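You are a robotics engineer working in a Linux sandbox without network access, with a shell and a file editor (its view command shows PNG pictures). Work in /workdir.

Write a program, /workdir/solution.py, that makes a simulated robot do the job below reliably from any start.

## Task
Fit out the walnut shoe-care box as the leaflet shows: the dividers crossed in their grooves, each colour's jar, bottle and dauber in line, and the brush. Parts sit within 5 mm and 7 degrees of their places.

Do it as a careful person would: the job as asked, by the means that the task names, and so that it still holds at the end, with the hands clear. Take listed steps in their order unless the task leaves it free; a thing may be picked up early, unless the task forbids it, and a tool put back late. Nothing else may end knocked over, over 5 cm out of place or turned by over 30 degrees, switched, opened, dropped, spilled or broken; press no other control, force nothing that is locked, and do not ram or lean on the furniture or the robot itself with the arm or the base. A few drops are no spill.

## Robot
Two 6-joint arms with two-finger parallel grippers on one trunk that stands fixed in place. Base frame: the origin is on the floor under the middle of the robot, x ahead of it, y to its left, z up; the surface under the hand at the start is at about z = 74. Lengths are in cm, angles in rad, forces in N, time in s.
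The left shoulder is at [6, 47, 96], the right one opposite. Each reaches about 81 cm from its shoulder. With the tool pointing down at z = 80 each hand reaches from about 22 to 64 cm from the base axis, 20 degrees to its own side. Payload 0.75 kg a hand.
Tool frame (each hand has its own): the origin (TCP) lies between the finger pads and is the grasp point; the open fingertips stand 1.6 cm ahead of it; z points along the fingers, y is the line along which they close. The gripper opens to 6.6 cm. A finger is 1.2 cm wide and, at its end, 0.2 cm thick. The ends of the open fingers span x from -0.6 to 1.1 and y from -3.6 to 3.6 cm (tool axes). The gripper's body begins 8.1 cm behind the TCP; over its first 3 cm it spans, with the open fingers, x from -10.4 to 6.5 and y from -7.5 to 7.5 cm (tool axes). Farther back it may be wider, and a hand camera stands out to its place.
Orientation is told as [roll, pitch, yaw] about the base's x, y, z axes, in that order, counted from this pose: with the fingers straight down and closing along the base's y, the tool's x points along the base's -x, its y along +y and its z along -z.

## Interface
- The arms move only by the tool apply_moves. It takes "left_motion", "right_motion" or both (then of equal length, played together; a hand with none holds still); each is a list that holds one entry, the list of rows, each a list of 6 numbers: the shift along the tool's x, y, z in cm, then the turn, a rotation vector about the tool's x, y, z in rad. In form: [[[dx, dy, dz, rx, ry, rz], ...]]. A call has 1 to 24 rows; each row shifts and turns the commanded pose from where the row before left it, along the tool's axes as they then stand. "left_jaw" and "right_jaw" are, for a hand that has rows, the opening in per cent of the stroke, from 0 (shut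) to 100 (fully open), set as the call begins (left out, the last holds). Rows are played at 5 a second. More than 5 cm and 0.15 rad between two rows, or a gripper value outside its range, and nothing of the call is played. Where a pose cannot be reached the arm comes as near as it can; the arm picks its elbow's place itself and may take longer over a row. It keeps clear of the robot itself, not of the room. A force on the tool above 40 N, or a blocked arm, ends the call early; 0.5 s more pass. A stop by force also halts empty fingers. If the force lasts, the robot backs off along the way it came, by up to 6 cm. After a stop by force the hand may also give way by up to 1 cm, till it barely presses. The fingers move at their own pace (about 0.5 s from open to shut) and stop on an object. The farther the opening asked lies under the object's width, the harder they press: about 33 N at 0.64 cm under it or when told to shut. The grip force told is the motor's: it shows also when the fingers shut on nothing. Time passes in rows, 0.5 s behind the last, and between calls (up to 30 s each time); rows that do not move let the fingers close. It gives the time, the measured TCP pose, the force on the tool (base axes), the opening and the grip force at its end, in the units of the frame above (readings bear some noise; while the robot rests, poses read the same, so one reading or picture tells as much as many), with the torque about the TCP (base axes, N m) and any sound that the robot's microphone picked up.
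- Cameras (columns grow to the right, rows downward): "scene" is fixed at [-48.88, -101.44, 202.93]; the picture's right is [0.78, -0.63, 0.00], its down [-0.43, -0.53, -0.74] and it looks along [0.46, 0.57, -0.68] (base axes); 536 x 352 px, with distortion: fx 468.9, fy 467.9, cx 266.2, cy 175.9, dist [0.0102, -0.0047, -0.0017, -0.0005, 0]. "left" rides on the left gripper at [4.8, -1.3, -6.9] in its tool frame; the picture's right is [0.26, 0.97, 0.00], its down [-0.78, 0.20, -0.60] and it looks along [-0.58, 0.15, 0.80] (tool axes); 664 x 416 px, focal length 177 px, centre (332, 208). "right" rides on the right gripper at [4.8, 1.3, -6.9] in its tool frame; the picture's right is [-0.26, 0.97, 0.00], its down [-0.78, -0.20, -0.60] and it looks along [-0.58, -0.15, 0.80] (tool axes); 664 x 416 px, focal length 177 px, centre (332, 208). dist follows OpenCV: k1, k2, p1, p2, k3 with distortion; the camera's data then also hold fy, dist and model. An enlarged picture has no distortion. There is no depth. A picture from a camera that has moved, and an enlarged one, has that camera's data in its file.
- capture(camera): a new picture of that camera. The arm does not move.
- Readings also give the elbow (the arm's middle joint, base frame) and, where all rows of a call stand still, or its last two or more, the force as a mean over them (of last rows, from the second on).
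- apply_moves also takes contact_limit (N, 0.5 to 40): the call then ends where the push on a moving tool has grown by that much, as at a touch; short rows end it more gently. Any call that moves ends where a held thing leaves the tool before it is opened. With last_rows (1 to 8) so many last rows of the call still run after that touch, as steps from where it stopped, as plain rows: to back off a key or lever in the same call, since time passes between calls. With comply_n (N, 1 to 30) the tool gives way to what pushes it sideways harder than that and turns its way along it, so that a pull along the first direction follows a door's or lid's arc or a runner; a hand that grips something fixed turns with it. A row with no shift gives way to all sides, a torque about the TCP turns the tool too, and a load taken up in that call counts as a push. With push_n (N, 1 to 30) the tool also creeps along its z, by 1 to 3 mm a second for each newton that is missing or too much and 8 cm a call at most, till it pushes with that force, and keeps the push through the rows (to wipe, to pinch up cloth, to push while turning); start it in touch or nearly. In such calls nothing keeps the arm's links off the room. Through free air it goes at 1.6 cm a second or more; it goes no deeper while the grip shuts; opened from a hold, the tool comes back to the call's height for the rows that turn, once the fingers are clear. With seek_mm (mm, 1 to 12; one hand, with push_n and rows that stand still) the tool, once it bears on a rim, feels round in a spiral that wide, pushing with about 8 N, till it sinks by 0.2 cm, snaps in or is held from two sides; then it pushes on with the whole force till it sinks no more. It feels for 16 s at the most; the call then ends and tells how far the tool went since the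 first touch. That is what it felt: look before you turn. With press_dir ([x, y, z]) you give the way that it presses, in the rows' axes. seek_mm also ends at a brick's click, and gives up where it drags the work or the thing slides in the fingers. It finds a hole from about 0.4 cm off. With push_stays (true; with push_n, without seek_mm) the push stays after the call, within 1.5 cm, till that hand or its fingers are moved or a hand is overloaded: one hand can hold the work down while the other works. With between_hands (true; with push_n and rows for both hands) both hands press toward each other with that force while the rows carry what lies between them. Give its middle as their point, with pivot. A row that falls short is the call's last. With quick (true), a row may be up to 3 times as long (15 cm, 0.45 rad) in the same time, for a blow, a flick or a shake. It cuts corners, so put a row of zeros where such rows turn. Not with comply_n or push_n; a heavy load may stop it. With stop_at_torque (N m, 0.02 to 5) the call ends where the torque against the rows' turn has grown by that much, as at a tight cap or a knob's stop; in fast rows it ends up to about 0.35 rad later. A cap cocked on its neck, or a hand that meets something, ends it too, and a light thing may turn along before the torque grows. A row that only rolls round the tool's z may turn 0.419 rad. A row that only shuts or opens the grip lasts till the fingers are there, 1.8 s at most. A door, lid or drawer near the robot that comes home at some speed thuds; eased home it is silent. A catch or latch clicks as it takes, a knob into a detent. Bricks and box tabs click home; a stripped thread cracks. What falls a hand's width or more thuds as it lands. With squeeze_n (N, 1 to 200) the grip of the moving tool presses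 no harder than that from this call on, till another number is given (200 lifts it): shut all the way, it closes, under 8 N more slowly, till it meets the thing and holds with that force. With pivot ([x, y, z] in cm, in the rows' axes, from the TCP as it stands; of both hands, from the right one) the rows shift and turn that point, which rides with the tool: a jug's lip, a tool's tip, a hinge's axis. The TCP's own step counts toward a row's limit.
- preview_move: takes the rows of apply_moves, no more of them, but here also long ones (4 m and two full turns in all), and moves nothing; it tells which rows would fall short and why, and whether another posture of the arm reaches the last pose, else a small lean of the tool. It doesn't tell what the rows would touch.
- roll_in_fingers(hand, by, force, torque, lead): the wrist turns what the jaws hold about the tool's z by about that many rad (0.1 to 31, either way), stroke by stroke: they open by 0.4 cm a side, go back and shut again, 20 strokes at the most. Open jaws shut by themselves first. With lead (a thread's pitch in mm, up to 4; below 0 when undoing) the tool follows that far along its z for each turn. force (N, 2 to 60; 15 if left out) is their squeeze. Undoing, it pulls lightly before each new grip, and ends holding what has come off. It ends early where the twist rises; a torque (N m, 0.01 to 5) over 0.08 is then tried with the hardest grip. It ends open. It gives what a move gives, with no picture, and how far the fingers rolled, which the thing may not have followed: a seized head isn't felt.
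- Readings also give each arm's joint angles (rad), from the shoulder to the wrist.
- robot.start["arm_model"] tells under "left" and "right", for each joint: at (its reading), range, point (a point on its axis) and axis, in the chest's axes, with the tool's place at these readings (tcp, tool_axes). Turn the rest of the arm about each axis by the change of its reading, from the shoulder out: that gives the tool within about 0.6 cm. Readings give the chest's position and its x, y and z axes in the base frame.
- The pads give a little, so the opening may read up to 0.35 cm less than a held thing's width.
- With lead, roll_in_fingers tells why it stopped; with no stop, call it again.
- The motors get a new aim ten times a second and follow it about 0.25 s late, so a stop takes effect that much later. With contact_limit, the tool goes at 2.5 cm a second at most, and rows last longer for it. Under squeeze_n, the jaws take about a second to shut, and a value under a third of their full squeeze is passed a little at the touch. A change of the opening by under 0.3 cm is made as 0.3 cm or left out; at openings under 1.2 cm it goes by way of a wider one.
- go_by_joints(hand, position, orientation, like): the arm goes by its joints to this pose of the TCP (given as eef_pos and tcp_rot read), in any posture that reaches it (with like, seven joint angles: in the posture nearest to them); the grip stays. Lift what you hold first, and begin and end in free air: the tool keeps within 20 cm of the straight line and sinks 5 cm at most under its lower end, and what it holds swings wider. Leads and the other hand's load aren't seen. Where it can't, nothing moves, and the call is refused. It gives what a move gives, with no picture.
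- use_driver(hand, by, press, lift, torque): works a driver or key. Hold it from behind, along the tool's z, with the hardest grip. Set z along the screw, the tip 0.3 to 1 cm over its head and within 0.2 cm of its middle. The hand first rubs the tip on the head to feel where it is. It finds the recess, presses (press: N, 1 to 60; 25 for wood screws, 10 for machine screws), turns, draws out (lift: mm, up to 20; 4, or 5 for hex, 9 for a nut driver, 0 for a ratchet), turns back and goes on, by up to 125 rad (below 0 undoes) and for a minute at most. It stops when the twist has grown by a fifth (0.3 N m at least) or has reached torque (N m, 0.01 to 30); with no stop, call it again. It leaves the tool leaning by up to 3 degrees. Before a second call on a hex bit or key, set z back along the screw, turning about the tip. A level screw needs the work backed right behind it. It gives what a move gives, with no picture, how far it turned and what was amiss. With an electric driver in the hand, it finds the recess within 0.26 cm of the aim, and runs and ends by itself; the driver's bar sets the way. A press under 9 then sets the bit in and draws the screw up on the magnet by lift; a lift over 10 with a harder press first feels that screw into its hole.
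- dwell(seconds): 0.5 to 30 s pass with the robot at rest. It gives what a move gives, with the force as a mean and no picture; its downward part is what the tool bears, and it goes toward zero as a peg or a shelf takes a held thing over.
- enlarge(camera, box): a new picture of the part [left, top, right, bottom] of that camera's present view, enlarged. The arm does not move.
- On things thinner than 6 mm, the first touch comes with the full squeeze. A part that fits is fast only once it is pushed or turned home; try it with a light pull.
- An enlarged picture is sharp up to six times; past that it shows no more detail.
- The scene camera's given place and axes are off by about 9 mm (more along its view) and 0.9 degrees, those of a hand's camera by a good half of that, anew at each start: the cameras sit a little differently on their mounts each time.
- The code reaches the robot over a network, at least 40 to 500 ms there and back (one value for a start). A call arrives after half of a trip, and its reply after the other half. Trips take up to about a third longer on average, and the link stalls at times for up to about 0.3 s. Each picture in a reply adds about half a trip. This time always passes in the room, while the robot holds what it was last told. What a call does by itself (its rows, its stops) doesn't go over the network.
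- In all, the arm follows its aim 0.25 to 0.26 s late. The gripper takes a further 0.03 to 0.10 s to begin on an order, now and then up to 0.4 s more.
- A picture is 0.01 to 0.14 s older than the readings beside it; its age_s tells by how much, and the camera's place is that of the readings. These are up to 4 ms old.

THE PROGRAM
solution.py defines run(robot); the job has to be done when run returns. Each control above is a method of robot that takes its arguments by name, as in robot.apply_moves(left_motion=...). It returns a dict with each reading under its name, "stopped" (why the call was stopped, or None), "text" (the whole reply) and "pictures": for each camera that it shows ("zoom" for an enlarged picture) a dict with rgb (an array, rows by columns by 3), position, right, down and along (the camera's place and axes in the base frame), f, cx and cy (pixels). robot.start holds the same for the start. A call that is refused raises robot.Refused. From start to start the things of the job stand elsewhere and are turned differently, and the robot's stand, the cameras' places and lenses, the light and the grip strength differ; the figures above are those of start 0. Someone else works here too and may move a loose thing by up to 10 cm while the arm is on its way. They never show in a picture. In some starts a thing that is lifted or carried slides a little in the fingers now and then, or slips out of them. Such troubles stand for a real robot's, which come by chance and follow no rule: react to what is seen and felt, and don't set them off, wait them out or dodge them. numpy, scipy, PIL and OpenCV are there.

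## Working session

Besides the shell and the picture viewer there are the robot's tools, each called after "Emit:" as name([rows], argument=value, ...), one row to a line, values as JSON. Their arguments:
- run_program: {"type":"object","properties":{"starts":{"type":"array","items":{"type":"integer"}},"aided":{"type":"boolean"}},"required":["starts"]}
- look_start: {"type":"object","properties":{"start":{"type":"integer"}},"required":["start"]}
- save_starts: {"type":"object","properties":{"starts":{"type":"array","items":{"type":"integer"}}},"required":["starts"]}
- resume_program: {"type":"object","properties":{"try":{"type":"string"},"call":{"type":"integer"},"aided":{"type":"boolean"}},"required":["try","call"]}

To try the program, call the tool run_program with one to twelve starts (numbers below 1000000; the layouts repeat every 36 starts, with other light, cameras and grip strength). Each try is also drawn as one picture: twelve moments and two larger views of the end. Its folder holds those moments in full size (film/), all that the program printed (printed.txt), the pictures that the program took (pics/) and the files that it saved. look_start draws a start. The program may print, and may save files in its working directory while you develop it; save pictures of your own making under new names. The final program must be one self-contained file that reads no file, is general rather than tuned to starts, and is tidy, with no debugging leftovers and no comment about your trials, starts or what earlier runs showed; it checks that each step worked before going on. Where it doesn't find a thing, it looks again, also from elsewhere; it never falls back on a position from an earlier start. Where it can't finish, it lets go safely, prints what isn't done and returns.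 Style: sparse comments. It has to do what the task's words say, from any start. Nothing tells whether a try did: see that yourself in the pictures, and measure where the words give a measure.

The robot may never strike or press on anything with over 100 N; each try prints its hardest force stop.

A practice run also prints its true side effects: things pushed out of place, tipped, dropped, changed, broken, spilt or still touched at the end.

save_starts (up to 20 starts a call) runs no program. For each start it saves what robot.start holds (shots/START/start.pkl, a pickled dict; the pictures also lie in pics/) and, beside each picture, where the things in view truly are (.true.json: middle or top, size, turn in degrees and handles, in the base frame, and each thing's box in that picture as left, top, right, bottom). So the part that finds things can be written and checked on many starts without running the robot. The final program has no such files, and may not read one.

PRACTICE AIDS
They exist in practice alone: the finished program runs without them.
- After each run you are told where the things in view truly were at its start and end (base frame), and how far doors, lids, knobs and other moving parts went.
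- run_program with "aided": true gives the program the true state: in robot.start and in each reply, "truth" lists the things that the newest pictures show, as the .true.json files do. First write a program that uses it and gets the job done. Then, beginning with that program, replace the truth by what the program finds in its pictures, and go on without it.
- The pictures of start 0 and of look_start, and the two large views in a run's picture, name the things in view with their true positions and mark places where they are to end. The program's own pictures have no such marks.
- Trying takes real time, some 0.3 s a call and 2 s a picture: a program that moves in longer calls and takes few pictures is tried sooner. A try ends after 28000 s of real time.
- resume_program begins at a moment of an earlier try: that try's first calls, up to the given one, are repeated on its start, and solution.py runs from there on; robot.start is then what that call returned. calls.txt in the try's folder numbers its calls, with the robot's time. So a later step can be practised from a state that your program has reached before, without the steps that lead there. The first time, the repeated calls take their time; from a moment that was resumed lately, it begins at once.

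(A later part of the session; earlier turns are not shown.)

View /workdir/view/b.png

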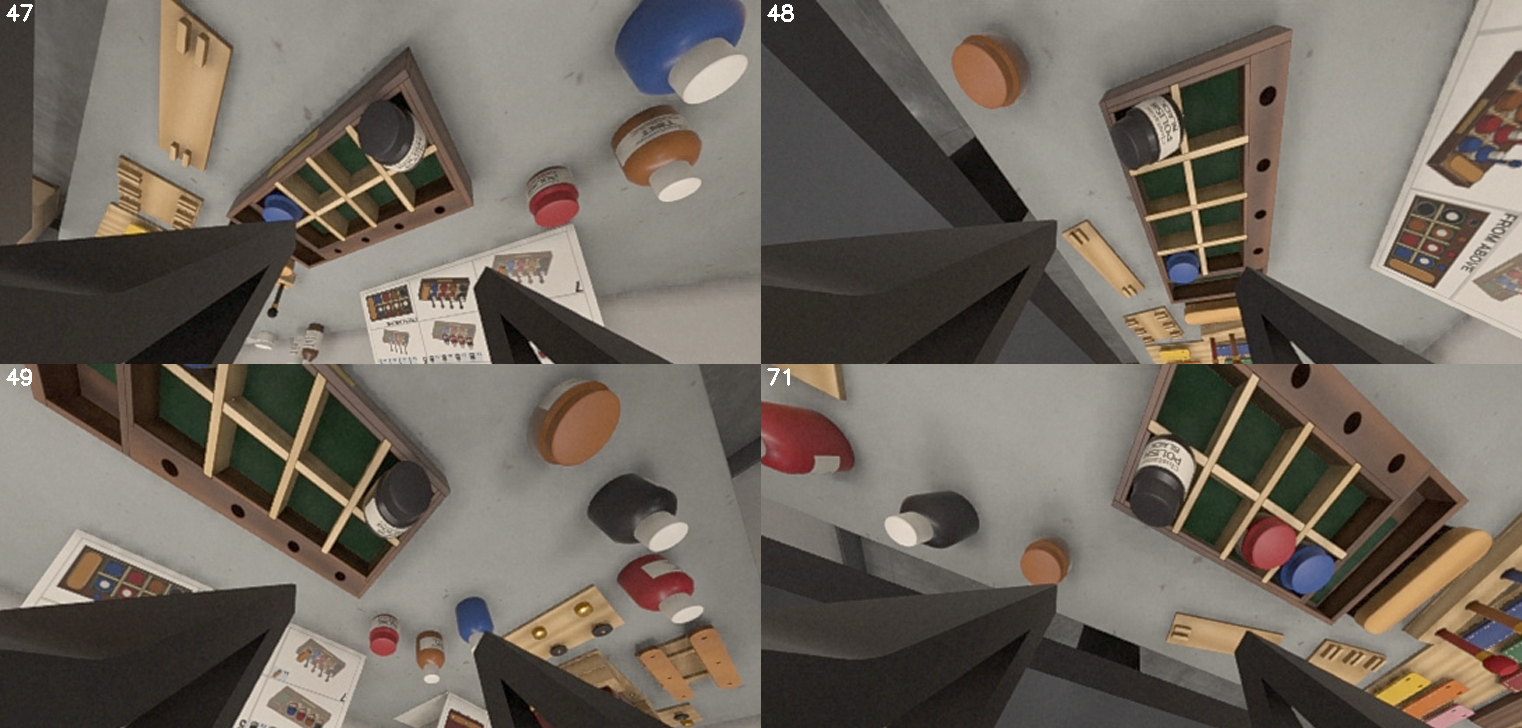

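View /workdir/view/a.png

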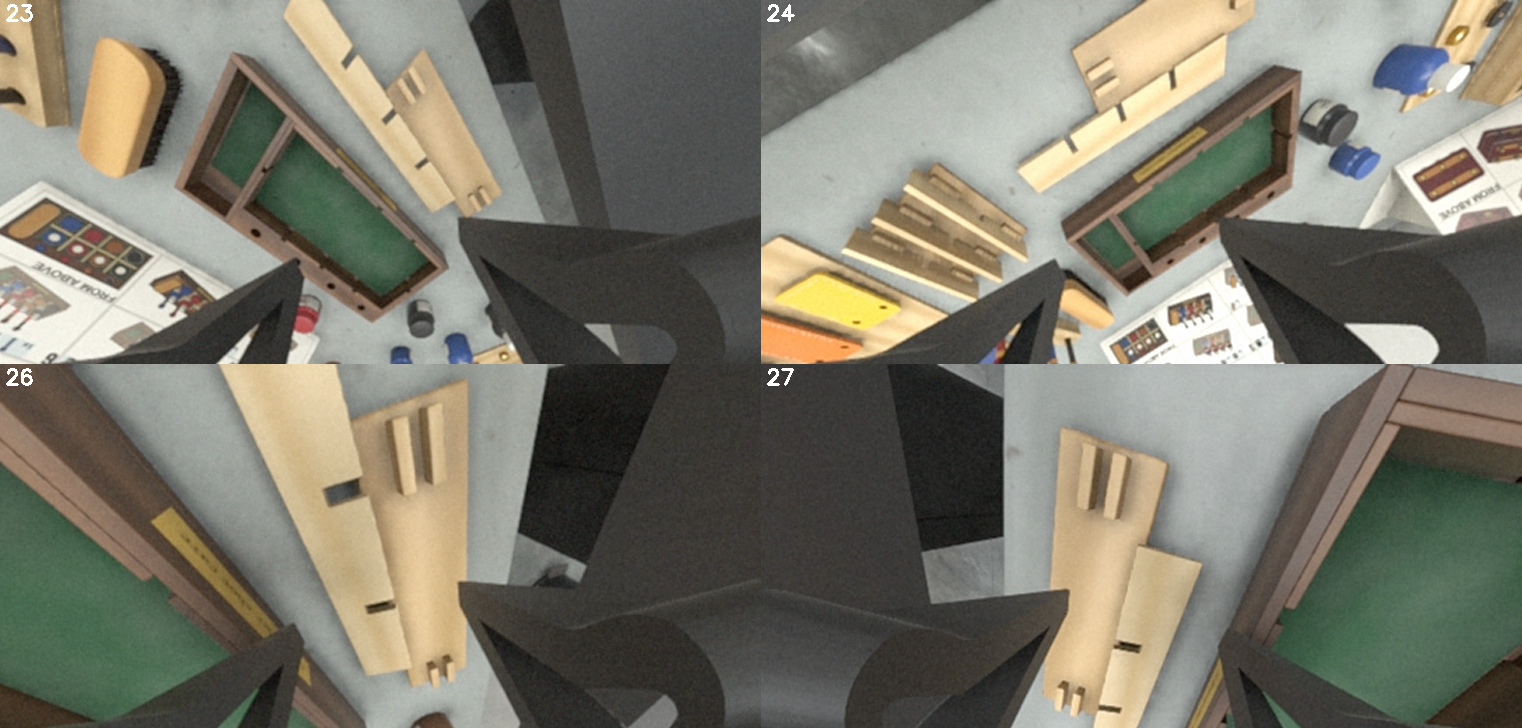

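```bash
cd /workdir && wc -l src/*.py && cat src/a_geometry.py src/b_shapes.py src/c_vision.py
```

```text
   107 src/a_geometry.py
   260 src/b_shapes.py
   221 src/c_vision.py
   258 src/d_arm.py
   309 src/e_world.py
   307 src/f_bench.py
   205 src/g_plan.py
   328 src/h_job.py
  1995 total
"""Fits out the shoe-care box: dividers, jars, bottles, daubers, brush. Lengths in cm."""
import collections
import functools
import itertools
import math

import cv2
import numpy as np
from scipy.spatial.transform import Rotation

TABLE = 74.0
UP = np.array([0.0, 0.0, 1.0])
DOWN_TOOL = np.diag([-1.0, 1.0, -1.0])
HANDS = ("left", "right")
RNG = np.random.default_rng(0)


# ---------------------------------------------------------------- geometry

def unit(v):
    v = np.asarray(v, float)
    return v / np.maximum(np.linalg.norm(v, axis=-1, keepdims=True), 1e-12)


def turn(w):
    return Rotation.from_rotvec(w).as_matrix()


def turn_of(R):
    return Rotation.from_matrix(R).as_rotvec()


def pose(p=(0, 0, 0), R=None):
    T = np.eye(4)
    T[:3, 3] = p
    if R is not None:
        T[:3, :3] = R
    return T


def planar(x, y, z, yaw):
    return pose((x, y, z), turn([0, 0, yaw]))


def inv(T):
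    out = np.zeros_like(T)
    Rt = np.swapaxes(T[..., :3, :3], -1, -2)
    out[..., :3, :3] = Rt
    out[..., :3, 3] = -(Rt @ T[..., :3, 3:])[..., 0]
    out[..., 3, 3] = 1
    return out


def carry(T, X):
    return np.asarray(X, float) @ np.swapaxes(T[..., :3, :3], -1, -2) + (T[..., None, :3, 3] if T.ndim > 2 else T[:3, 3])


def shifted(T, d):
    out = T.copy()
    out[..., :3, 3] += d
    return out


def backed(T, d):
    return T @ pose((0, 0, -d))


def about(point, w, shift=(0, 0, 0)):
    R = turn(w)
    return pose(np.asarray(point) - R @ point + shift, R)


def gap(A, B):
    """Shift and turn, in base axes, that lead from pose A to pose B."""
    return np.r_[B[:3, 3] - A[:3, 3], turn_of(B[:3, :3] @ A[:3, :3].T)]


def between(A, B, t):
    d = gap(A, B) * t
    return pose(A[:3, 3] + d[:3], turn(d[3:]) @ A[:3, :3])


def heading(v):
    return math.atan2(v[1], v[0])


def tool_pose(p, azimuth, lean=0.0, roll=0.0):
    return pose(p, turn([0, 0, azimuth]) @ turn([0, -lean, 0]) @ DOWN_TOOL @ turn([0, 0, roll]))


class Freedom:
    """Small motions about a centre that a pose is unsure by: shift and turn, one standard deviation a column."""

    def __init__(self, centre, basis):
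        self.centre, self.basis = np.asarray(centre, float), basis

    def motion(self, a):
        d = self.basis @ a
        return about(self.centre, d[3:], d[:3])

    def flow(self, X):
        return np.cross(self.basis[3:].T[None], (X - self.centre)[:, None]) + self.basis[:3].T[None]


def loose(centre, shifts, turns, axes=np.eye(3)):
    sizes = np.r_[np.broadcast_to(shifts, 3), np.broadcast_to(turns, 3)]
    return Freedom(centre, (np.kron(np.eye(2), axes) * sizes)[:, sizes > 0])


# ---------------------------------------------------------------- shapes

COLOURS = ("black", "brown", "red", "blue")
MATERIALS = ("walnut", "felt", "pine", "beech", "white", "finger") + COLOURS + tuple(c + " labelled" for c in COLOURS)


class Shape:
    """Sampled edges for the fitting, and blocks and cylinders for hiding and for clearance."""

    def __init__(self):
        self.rows, self.cones = [], []
        self.blocks, self.cylinders = [], []
        self.table = None

    def bounds(self):
        solids = self.blocks + [((-r, -r, z0), (r, r, z1)) for r, z0, z1 in self.cylinders]
        return np.array([np.min(solids, (0, 1)), np.max(solids, (0, 1))])

    def centre(self):
        return self.bounds.mean(0)

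    def extent(self):
        return self.bounds[1] - self.centre

    def edge(self, P, Q, na, nb, material, step=0.35, concave=False):
        P, Q, na, nb = np.array(P, float), np.array(Q, float), unit(na), unit(nb)
        n = max(1, round(np.linalg.norm(Q - P) / step))
        sign = 1 if concave else -1
        sa, sb = sign * unit(nb - na * (na @ nb)), sign * unit(na - nb * (na @ nb))
        for t in (np.arange(n) + 0.5) / n:
            self.rows.append(np.r_[P + t * (Q - P), na, nb, sa, sb, MATERIALS.index(material)])

    def rim(self, outline, level, normal, material, axes=np.eye(3), step=0.35):
        """Edges between a flat face and its walls; the solid lies left of the outline."""
        for P, Q in zip(outline, outline[1:] + outline[:1]):
            out = np.array([Q[1] - P[1], P[0] - Q[0], 0])
            self.edge(axes @ (*P, level), axes @ (*Q, level), axes @ (0, 0, normal), axes @ out, material, step)

    def corners(self, outline, lo, hi, material, axes=np.eye(3), step=0.35):
        for O, P, Q in zip(outline[-1:] + outline[:-1], outline, outline[1:] + outline[:1]):
            na, nb = np.array([P[1] - O[1], O[0] - P[0], 0]), np.array([Q[1] - P[1], P[0] - Q[0], 0])
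            if np.cross(na, nb)[2] > 0:
                self.edge(axes @ (*P, lo), axes @ (*P, hi), axes @ na, axes @ nb, material, step)

    def lathe(self, profile, materials):
        """A turned body from (radius, height) points, listed from the foot to the top."""
        flat = [unit([z1 - z0, r0 - r1]) for (r0, z0), (r1, z1) in zip(profile, profile[1:])]
        for i, material in enumerate(materials):
            (r0, z0), (r1, z1) = profile[i:i + 2]
            if material is None:
                continue
            if abs(z1 - z0) > 0.25:
                self.cones.append((r0, z0, r1, z1, MATERIALS.index(material)))
            if i and flat[i - 1][0] * flat[i][1] - flat[i - 1][1] * flat[i][0] > 0.1:
                for a in np.linspace(0, 2 * np.pi, int(12 + 14 * r0), endpoint=False):
                    e = np.array([math.cos(a), math.sin(a), 0])
                    na, nb = (e * n[0] + UP * n[1] for n in flat[i - 1:i + 1])
                    self.edge(e * r0 + UP * z0, e * r0 + UP * z0, na, nb, material)

    def edges(self, eye, up):
        """Points, tangents, inward directions and materials of the edges that show from the eye."""
        if self.table is None:
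            self.table = np.array(self.rows)
        X, na, nb, sa, sb = (self.table[:, i:i + 3] for i in range(0, 15, 3))
        sight = unit(eye - X)
        fa, fb = (na * sight).sum(1) > 0.02, (nb * sight).sum(1) > 0.02
        lit = (na - nb) @ up
        use_a = fa & (~fb | (lit > 0.55))
        use_b = fb & (~fa | (lit < -0.55))
        keep = use_a | use_b
        inward = np.where(use_a[:, None], sa, sb)
        parts = [np.c_[X, unit(np.cross(na, nb)), inward, self.table[:, 15]][keep]]
        reach, facing = max(math.hypot(eye[0], eye[1]), 1e-6), heading(eye)
        for r0, z0, r1, z1, material in self.cones:
            slope = (r1 - r0) / (z1 - z0)
            cos = (r0 + slope * (eye[2] - z0)) / reach
            if abs(cos) >= 1:
                continue
            n = max(2, round((z1 - z0) / 0.25))
            z = z0 + (z1 - z0) * (np.arange(n) + 0.5) / n
            for a in (facing + math.acos(cos), facing - math.acos(cos)):
                e = np.array([math.cos(a), math.sin(a), 0])
                rest = np.tile(np.r_[unit(e * slope + UP), -e, material], (n, 1))
                parts.append(np.c_[np.outer(r0 + slope * (z - z0), e) + np.outer(z, UP), rest])
        E = np.concatenate(parts)
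        return E[~self.hides(E[:, :3], eye, -0.03)]

    def hides(self, X, eye, grow=0.0):
        d = eye - X
        d = np.where(np.abs(d) < 1e-9, 1e-9, d)
        hidden = np.zeros(len(X), bool)
        for lo, hi in self.blocks:
            t0, t1 = (np.subtract(lo, grow) - X) / d, (np.add(hi, grow) - X) / d
            near, far = np.minimum(t0, t1).max(1), np.maximum(t0, t1).min(1)
            hidden |= (near < far) & (far > 0) & (near < 1)
        for r, z0, z1 in self.cylinders:
            a, b = (d[:, :2] ** 2).sum(1), (d[:, :2] * X[:, :2]).sum(1)
            root = np.sqrt(np.maximum(b * b - a * ((X[:, :2] ** 2).sum(1) - (r + grow) ** 2), 0))
            t0, t1 = (z0 - grow - X[:, 2]) / d[:, 2], (z1 + grow - X[:, 2]) / d[:, 2]
            near = np.maximum((-b - root) / a, np.minimum(t0, t1))
            far = np.minimum((-b + root) / a, np.maximum(t0, t1))
            hidden |= (near < far) & (far > 0) & (near < 1)
        return hidden

    def distance(self, X):
        best = np.full(X.shape[:-1], 99.0)
        for lo, hi in self.blocks:
            d = np.maximum(np.subtract(lo, X), X - hi)
            best = np.minimum(best, np.linalg.norm(np.maximum(d, 0), axis=-1) + np.minimum(d.max(-1), 0))
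        if self.cylinders:
            radius = np.hypot(X[..., 0], X[..., 1])
            for r, z0, z1 in self.cylinders:
                a, b = radius - r, np.maximum(z0 - X[..., 2], X[..., 2] - z1)
                best = np.minimum(best, np.hypot(np.maximum(a, 0), np.maximum(b, 0)) + np.minimum(np.maximum(a, b), 0))
        return best


def rectangle(x0, x1, y0, y1):
    return [(x0, y0), (x1, y0), (x1, y1), (x0, y1)]


# The box's frame: x towards the rail with the holes, y away from the brush bay, z from the table.
RIM, FLOOR = 4.4, 1.0
COLUMNS = (11.45, 5.65, -0.15, -5.95)
GROOVES = (8.55, 2.75, -3.05)
CROSS = (-1.1, 2.75)
JAR_ROW, BOTTLE_ROW, HOLE_ROW, BAY = -4.0, 1.8, 6.2, -11.85


def box_shape():
    s = Shape()
    outer, bay = rectangle(-7.6, 7.6, -15.05, 15.05), rectangle(-7.0, 7.0, -14.25, -9.45)
    g, x = 0.36, CROSS[0]
    well = [(-6.6, -8.55), (x - g, -8.55), (x - g, -8.95), (x + g, -8.95), (x + g, -8.55), (4.4, -8.55)]
    for y in GROOVES[::-1]:
        well += [(4.4, y - g), (4.8, y - g), (4.8, y + g), (4.4, y + g)]
    well += [(4.4, 14.05), (x + g, 14.05), (x + g, 14.45), (x - g, 14.45), (x - g, 14.05), (-6.6, 14.05)]
    for y in GROOVES:
        well += [(-6.6, y + g), (-7.0, y + g), (-7.0, y - g), (-6.6, y - g)]
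    holes = [[(HOLE_ROW + 0.66 * math.cos(a), y - 0.66 * math.sin(a)) for a in np.arange(16) * np.pi / 8] for y in COLUMNS]
    for outline in [outer, well[::-1], bay[::-1]] + holes:
        s.rim(outline, RIM, 1, "walnut", step=0.3)
    s.corners(outer, 1.0, RIM, "walnut")
    for outline in (rectangle(-6.6, 4.4, -8.55, 14.05), rectangle(-7.0, 4.4, -14.25, -9.45)):
        for P, Q in zip(outline, outline[1:] + outline[:1]):
            s.edge((*P, 1.06), (*Q, 1.06), UP, (P[1] - Q[1], Q[0] - P[0], 0), "felt", 0.4, concave=True)
    s.blocks = [((-7.6, -15.05, 0), (7.6, 15.05, FLOOR)), ((-7.6, -15.05, 0), (7.6, -14.25, RIM)),
                ((-7.6, -15.05, 0), (-7.0, 15.05, RIM)), ((7.0, -15.05, 0), (7.6, 15.05, RIM)),
                ((-7.0, 14.45, 0), (7.0, 15.05, RIM)), ((-7.0, -9.45, 0), (7.0, -8.95, RIM)),
                ((4.8, -9.0, 0), (7.0, 14.5, RIM))]
    for y in COLUMNS:
        s.blocks += [((-7.0, y - 2.54, 0), (-6.6, y + 2.54, RIM)), ((4.4, y - 2.54, 0), (4.8, y + 2.54, RIM))]
    for x in (JAR_ROW, BOTTLE_ROW):
        s.blocks += [((x - 2.54, 14.05, 0), (x + 2.54, 14.45, RIM)), ((x - 2.54, -8.95, 0), (x + 2.54, -8.55, RIM))]
    return s


def divider_shape(long):
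    s = Shape()
    half = 11.65 if long else 5.85
    outline = [(-half, 0)]
    if not long:
        outline += [(-0.36, 0), (-0.36, 1.75), (0.36, 1.75), (0.36, 0)]
    outline += [(half, 0), (half, 3.4)]
    if long:
        for x in (5.8, 0, -5.8):
            outline += [(x + 0.36, 3.4), (x + 0.36, 1.65), (x - 0.36, 1.65), (x - 0.36, 3.4)]
    outline += [(-half, 3.4)]
    axes = np.array([[1.0, 0, 0], [0, 0, -1], [0, 1, 0]])
    s.rim(outline, 0.3, 1, "pine", axes, 0.25)
    s.rim(outline, -0.3, -1, "pine", axes, 0.25)
    s.corners(outline, -0.3, 0.3, "pine", axes, 0.1)
    if long:
        s.blocks = [((-half, -0.3, 0), (half, 0.3, 1.65))]
        s.blocks += [((a, -0.3, 0), (b, 0.3, 3.4)) for a, b in ((-half, -6.16), (-5.44, -0.36), (0.36, 5.44), (6.16, half))]
    else:
        s.blocks = [((-half, -0.3, 1.75), (half, 0.3, 3.4)), ((-half, -0.3, 0), (-0.36, 0.3, 3.4)), ((0.36, -0.3, 0), (half, 0.3, 3.4))]
    return s


def jar_shape(colour):
    s = Shape()
    s.lathe([(0, 0), (2.1, 0), (2.3, 0.25), (2.3, 3.35), (2.05, 3.7), (2.05, 5.3), (0, 5.3)],
            [colour + " labelled"] * 3 + [colour] * 3)
    s.cylinders = [(2.28, 0.2, 3.35), (2.04, 0, 5.3)]
    return s


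def bottle_shape(colour):
    s = Shape()
    s.lathe([(0, 0), (2.05, 0), (2.25, 0.25), (2.25, 5.0), (1.75, 5.85), (1.15, 6.35), (1.15, 8.4), (0, 8.4)],
            [colour + " labelled"] * 3 + [colour] * 2 + ["white"] * 2)
    s.cylinders = [(2.23, 0.2, 5.0), (1.73, 0, 5.85), (1.14, 0, 8.4)]
    return s


def dauber_shape(colour):
    s = Shape()
    s.lathe([(0, 0), (0.55, 0), (0.55, 7.3), (0.62, 8.1), (1.08, 8.9), (1.08, 9.7), (0.7, 10.4), (0, 10.4)],
            [colour, colour, None, colour, colour, colour, colour])
    s.cylinders = [(0.54, 0, 10.4), (1.06, 8.9, 9.7), (0.69, 8.3, 10.4)]
    return s


def brush_shape():
    s = Shape()
    outline = [(cx + 1.4 * math.cos(a), cy + 1.4 * math.sin(a))
               for k, (cx, cy) in enumerate(((5.0, 0.55), (-5.0, 0.55), (-5.0, -0.55), (5.0, -0.55)))
               for a in (k + np.arange(4) / 3) * np.pi / 2]
    s.rim(outline, 4.9, 1, "beech")
    s.rim(outline, 3.1, -1, "beech")
    s.corners(outline, 3.1, 4.9, "beech")
    s.blocks = [((-5.0, -1.94, 3.1), (5.0, 1.94, 4.9)), ((-6.38, -0.55, 3.1), (6.38, 0.55, 4.9)), ((-5.9, -1.5, 0), (5.9, 1.5, 4.9))]
    return s


# The fingers' middle lies beside the TCP by PAD along the tool's x; their ends are TIP ahead of it.
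PAD, TIP = 0.25, 1.6


def finger_shape(side, opening):
    s = Shape()
    ring = [[np.array([PAD + x, side * (opening / 2 + y), TIP - d]) for x, y in
             ((0.5 + 0.227 * d, 0.02 + 0.088 * d), (0.5 + 0.227 * d, 0.1 + 0.389 * d),
              (-0.5 - 0.326 * d, 0.1 + 0.389 * d), (-0.5 - 0.326 * d, 0.02 + 0.088 * d))] for d in (0, 3)]
    normals = [unit(side * np.cross(ring[1][i] - ring[0][i], ring[0][(i + 1) % 4] - ring[0][i])) for i in range(4)]
    for i in range(4):
        s.edge(ring[0][i], ring[1][i], normals[i - 1], normals[i], "finger", 0.15)
        s.edge(ring[0][i], ring[0][(i + 1) % 4], normals[i], UP, "finger", 0.06)
    return s


def finger_hull(side, opening):
    points = [(PAD + sx * w, side * (opening / 2 + y), z) for sx in (-1, 1)
              for w, ys, z in ((0.6, (-0.07, 0.2), TIP + 0.08), (2.3, (0.3, 2.75), -3.5), (2.5, (0.3, 3.3), -5.0)) for y in ys]
    return np.array(points + [(1.0, side * (opening / 2 + 9), -6.0), (-3.0, side * (opening / 2 + 0.3), -8.0)])


def gripper_shape():
    s = Shape()
    s.blocks = [((-10.4, -7.5, -28), (6.8, 7.5, -6)), ((-2.3, -5, -6), (2.6, 5, -2)), ((-1.4, -2.8, -2), (1.7, 2.8, TIP))]
    return s


def gripper_balls(side, opening):
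    """Rows of x, y, z and radius in the tool's frame."""
    balls = [(4.9, -1.3 * side, -7.9, 1.9), (3.5, -1.0 * side, -10.0, 1.6), (-5, 0, -10.8, 2.8), (-8, 0, -10.8, 2.8),
             (0, 0, -9.6, 2.6), (0, 0, -14, 4), (0, 0, -19, 4), (-5, 0, -15, 3)]
    for sign in (1, -1):
        balls += [(0, sign * (opening / 2 + 2.6), -6, 2.3), (0, sign * 5.2, -9.6, 2.6)]
        for d in (0.05, 0.8, 1.7, 2.8, 4.0, 5.2):
            r = 0.05 + 0.15 * d
            for x in np.linspace(r - 0.5 - 0.326 * d, 0.5 + 0.227 * d - r, 2 if d < 1 else 3):
                balls.append((PAD + x, sign * (opening / 2 + 0.06 + 0.239 * d), TIP - d, r))
    return np.array(balls)


# ---------------------------------------------------------------- pictures and fitting

TABLE_COLOUR = np.array([135.0, 145.0, 152.0])
# Shades of each material beside a table of the colour above, the first two as lit from the top, and the leeway of their hue.
SHADES = {
    "walnut": ([(116, 94, 85), (90, 72, 64), (60, 46, 38), (37, 29, 21), (27, 20, 12)], 0.075),
    "felt": ([(45, 71, 56), (36, 58, 45), (24, 42, 31)], 0.08),
    "pine": ([(235, 219, 185), (195, 177, 143), (132, 113, 85), (100, 82, 57), (78, 61, 39)], 0.055),
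    "beech": ([(217, 175, 117), (184, 145, 94), (129, 98, 60), (85, 62, 36)], 0.055),
    "red": ([(157, 64, 72), (142, 47, 55), (110, 35, 40), (78, 20, 22), (80, 38, 33), (58, 28, 30)], 0.1),
    "brown": ([(154, 107, 81), (140, 89, 57), (112, 70, 42), (78, 48, 26), (55, 40, 30)], 0.07),
    "blue": ([(72, 96, 170), (53, 77, 149), (38, 57, 112), (24, 37, 74), (42, 44, 62)], 0.09),
    "black": ([(68, 72, 78), (51, 52, 56), (30, 31, 32), (15, 13, 12), (38, 33, 26)], 0.06),
    "dark": ([(48, 48, 50), (30, 31, 32), (15, 13, 12), (41, 33, 22), (56, 47, 35)], 0.07),
    "brass": ([(210, 190, 110), (164, 139, 68), (120, 92, 34), (99, 68, 19)], 0.09),
    "white": ([(241, 252, 261), (210, 222, 230), (155, 158, 161), (120, 121, 121)], 0.045),
    "label": ([(160, 160, 157), (126, 125, 121), (98, 96, 92)], 0.03),
    "table": ([(140, 150, 157), (118, 127, 133), (92, 98, 102)], 0.04),
    "finger": ([(38, 39, 41), (20, 21, 22), (8, 8, 8)], 0.12),
}


def hue_space(rgb):
    c = np.log(np.asarray(rgb, np.float32) + 20)
    return np.stack([c[..., 0] - c[..., 1], c[..., 2] - c[..., 1], c.mean(-1)], -1)


HUE_LOW, HUE_STEP, HUE_BINS = np.float32([-0.9, -0.9, 3.0]), np.float32([0.0125, 0.0125, 0.07]), (170, 140, 42)


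@functools.lru_cache(None)
def palette(material):
    """How much each bin of the hue space looks like a material, from 0 to 255."""
    if material.endswith(" labelled"):
        return np.maximum(palette(material.split()[0]), palette("label"))
    shades, leeway = SHADES[material.split()[0]]
    shades, range_ = (shades[:2], 0.16) if material.endswith(" top") else (shades, 0.22)
    axes = np.ix_(*[low + step * np.arange(n) for low, step, n in zip(HUE_LOW, HUE_STEP, HUE_BINS)])
    distances = (sum(np.float32((axis - s) / w) ** 2 for axis, s, w in zip(axes, shade, (leeway, leeway, range_))) for shade in hue_space(shades))
    return np.uint8(255.5 / (1 + (functools.reduce(np.minimum, distances) / 4) ** 2)).ravel()


def sample(image, uv):
    uv = np.ascontiguousarray(uv, np.float32)
    flat = uv.reshape(-1, 2)
    padded = np.zeros((-(-len(flat) // 512) * 512, 2), np.float32)
    padded[:len(flat)] = flat
    out = cv2.remap(image, padded.reshape(-1, 512, 2), None, cv2.INTER_LINEAR, borderMode=cv2.BORDER_CONSTANT)
    return out.reshape(-1, *image.shape[2:])[:len(flat)].reshape(uv.shape[:-1] + image.shape[2:])


def table_colour(rgb, free, leeway):
    """The commonest greyish colour of a picture."""
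    pixels = cv2.blur(rgb, (3, 3))[::3, ::3][free[::3, ::3] > 0]
    d = hue_space(pixels) - hue_space(TABLE_COLOUR)
    fair = (np.abs(d[:, :2]).max(1) < leeway) & (np.abs(d[:, 2]) < 0.5)
    if fair.sum() < 300:
        return None
    pixels, d = pixels[fair], d[fair] / (0.025, 0.025, 0.15)
    seeds = d[::max(1, len(d) // 150)]
    weights = np.exp(-0.5 * ((d[None, ::4] - seeds[:, None]) ** 2).sum(-1))
    best = weights[weights.sum(1).argmax()]
    return best @ pixels[::4] / best.sum()


class View:
    """A picture, colour-balanced, with the camera's pose and the parts that the fingers leave free."""

    def __init__(self, picture, camera, gain, covers=()):
        self.camera, self.f = camera, picture["f"]
        self.centre = np.array([picture["cx"], picture["cy"]]) - 0.5
        rgb = picture["rgb"][:int(self.centre[1] + 0.85 * self.f) + 3]
        self.rgb = cv2.GaussianBlur(rgb.astype(np.float32), (0, 0), 0.6) * np.float32(gain)
        self.free = np.zeros(rgb.shape[:2], np.uint8)
        self.free[3:-3, 3:-3] = 255
        for points in covers:
            local = self.local(points)
            local[:, 2] = np.maximum(local[:, 2], 0.3)
            hull = cv2.convexHull((self.centre + self.f * local[:, :2] / local[:, 2:]).astype(np.int32))
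            cv2.fillConvexPoly(self.free, hull, 0)

    @property
    def eye(self):
        return self.camera[:3, 3]

    def local(self, X):
        return (X - self.eye) @ self.camera[:3, :3]

    def project(self, X):
        c = self.local(X)
        return np.where(c[..., 2:] > 0.5, self.centre + self.f * c[..., :2] / np.maximum(c[..., 2:], 0.5), -1e4)

    def sees(self, X):
        return sample(self.free, self.project(X)) > 252

    def bins(self):
        bins = np.rint((hue_space(self.rgb) - HUE_LOW) / HUE_STEP).astype(np.int32)
        return np.ravel_multi_index(np.moveaxis(bins, -1, 0), HUE_BINS, mode="clip").astype(np.int32)

    def likeness(self, material):
        return palette(material).take(self.bins)


class Edges:
    """The model's edges in one view, with the picture's evidence along each edge point's normal."""

    def __init__(self, view, shape, T, freedom, reach, blockers, most):
        E = shape.edges(carry(inv(T), view.eye), T[2, :3])
        X = carry(T, E[:, :3])
        keep = view.sees(X)
        for other, where in blockers:
            back = inv(where)
            keep &= ~other.hides(carry(back, X), carry(back, view.eye), -0.02)
        keep = np.flatnonzero(keep)
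        keep = keep[np.linspace(0, len(keep) - 1, min(most, len(keep))).astype(int)]
        E, X = E[keep], X[keep]
        self.count = len(X)
        if not self.count:
            return
        uv = view.project(X)
        along = unit(view.project(X + 0.01 * E[:, 3:6] @ T[:3, :3].T) - uv)
        normal = along[:, ::-1] * (1, -1)
        inward = view.project(X + 0.01 * E[:, 6:9] @ T[:3, :3].T) - uv
        normal *= np.where((normal * inward).sum(1) > 0, -1, 1)[:, None]
        moved = view.project(X[:, None] + 0.01 * freedom.flow(X))
        self.slope = ((moved - uv[:, None]) * normal[:, None]).sum(-1) / 0.01
        self.pixel = view.local(X)[:, 2] / view.f
        self.runs = E[:, 3:5] ** 2
        half = int(np.clip(reach * np.percentile(np.linalg.norm(self.slope, axis=1), 90), 4, 90)) + 3
        self.offsets = np.arange(-half, half + 1.0)
        line = uv[:, None] + normal[:, None] * self.offsets[:, None]
        profile = sum(sample(view.rgb, line + along[:, None] * k) for k in (-1.2, 0, 1.2)) / 3
        step = np.linalg.norm(np.roll(profile, -1, 1) - np.roll(profile, 1, 1), axis=2)
        before, after = np.roll(step, 1, 1), np.roll(step, -1, 1)
        peak = (step > before) & (step >= after) & (np.roll(sample(view.free, line), -1, 1) > 252)
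        peak[:, :2] = peak[:, -2:] = False
        self.exact = self.offsets + 0.5 * (before - after) / np.minimum(before - 2 * step + after, -1e-6) * peak
        contrast = (step / (profile.mean(2) + 35)) ** 2
        inside = np.zeros_like(step)
        for m in np.unique(E[:, 9]).astype(int):
            rows = E[:, 9] == m
            inside[rows] = sample(view.likeness(MATERIALS[m]), line[rows]) / 255
        inner, outer = np.maximum(np.roll(inside, 1, 1), np.roll(inside, 2, 1)), np.roll(inside, -2, 1)
        self.weight = peak * contrast / (contrast + 0.015) * inner * (1 - 0.3 * outer)

    def votes(self, blur):
        spread = np.exp(-0.5 * (np.arange(-int(3 * blur) - 1, int(3 * blur) + 2) / blur) ** 2)
        return np.minimum(cv2.filter2D(self.weight.astype(np.float32), -1, spread[None], borderType=cv2.BORDER_CONSTANT),
                          cv2.dilate(self.weight.astype(np.float32), np.ones((1, 2 * int(2 * blur) + 3))))

    def match(self, a, width):
        d = self.exact - (self.slope @ a)[:, None]
        fit = self.weight * np.exp(-0.5 * (d / width) ** 2)
        k = np.arange(self.count), fit.argmax(1)
        return d[k], fit[k]


class Fit:
    """The score is the share of the edges that were found; weakest is that of those along x or those along y."""

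    def __init__(self, motion, information, matches=np.zeros(0), runs=np.zeros((0, 2))):
        self.motion, self.information, self.count = motion, information, len(matches)
        self.score = matches.sum() / max(self.count, 1)
        self.weakest = ((matches @ runs + 10 * self.score) / (runs.sum(0) + 10)).min()


def search(sets, size, samples=1500):
    """Coarse alignment: a shrinking cloud of trial motions votes on the edge evidence."""
    cloud = RNG.normal(size=(samples, size)) * 1.1
    total = sum(e.count for e in sets)
    for _ in range(7):
        spread = np.linalg.cholesky(np.cov(cloud.T).reshape(size, size) + 1e-8 * np.eye(size))
        score = -0.004 * (cloud ** 2).sum(1)
        for e in sets:
            blur = max(0.9, 0.22 * np.median(np.linalg.norm(e.slope @ spread, axis=1)))
            at = np.clip(np.rint(cloud @ e.slope.T - e.offsets[0]).astype(int), 0, len(e.offsets) - 1)
            score += e.votes(blur)[np.arange(e.count), at].sum(1) / total
        elite = cloud[np.argsort(-score)[:samples // 25]]
        jitter = np.linalg.cholesky(np.cov(elite.T).reshape(size, size) + 1e-8 * np.eye(size))
        cloud = elite[RNG.integers(len(elite), size=samples)] + 0.5 * RNG.normal(size=(samples, size)) @ jitter.T
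        cloud[0] = elite[0]
    return cloud[0]


def fit(sights, freedom, blockers=(), coarse=True):
    """Moves the shapes in sights, a list of (view, shape, pose), as one body onto the pictures' edges."""
    size = freedom.basis.shape[1]
    a = np.zeros(size)

    def gather(reach, most):
        D = freedom.motion(a)
        here = Freedom(carry(D, freedom.centre), freedom.basis)
        sets = [Edges(view, shape, D @ T, here, reach, blockers, most) for view, shape, T in sights]
        return [e for e in sets if e.count]

    for reach in ((3.0, 1.0) if coarse else ()):
        sets = gather(reach, max(60, 260 // len(sights)))
        if sum(e.count for e in sets) < 8:
            return Fit(np.eye(4), np.eye(size))
        for e in sets:
            e.slope *= reach / 3
        a = a + search(sets, size) * reach / 3
    for widths in ((2.5, 2.0, 1.5, 1.5), (1.5, 1.2, 1.0, 1.0)):
        sets = gather(0.3, 900)
        if sum(e.count for e in sets) < 8:
            return Fit(np.eye(4), np.eye(size))
        step = np.zeros(size)
        for width in widths:
            H, g, matches = np.eye(size), -(a + step), []
            for e in sets:
                d, w = e.match(step, width * np.maximum(1, 0.035 / e.pixel)[:, None])
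                matches.append(w)
                w = w / (1.0 + (0.05 / e.pixel) ** 2)
                H += e.slope.T @ (e.slope * w[:, None])
                g += e.slope.T @ (w * d)
            step = step + np.linalg.solve(H, g)
        a = a + step
    return Fit(freedom.motion(a), H, np.concatenate(matches), np.concatenate([e.runs for e in sets]))
```

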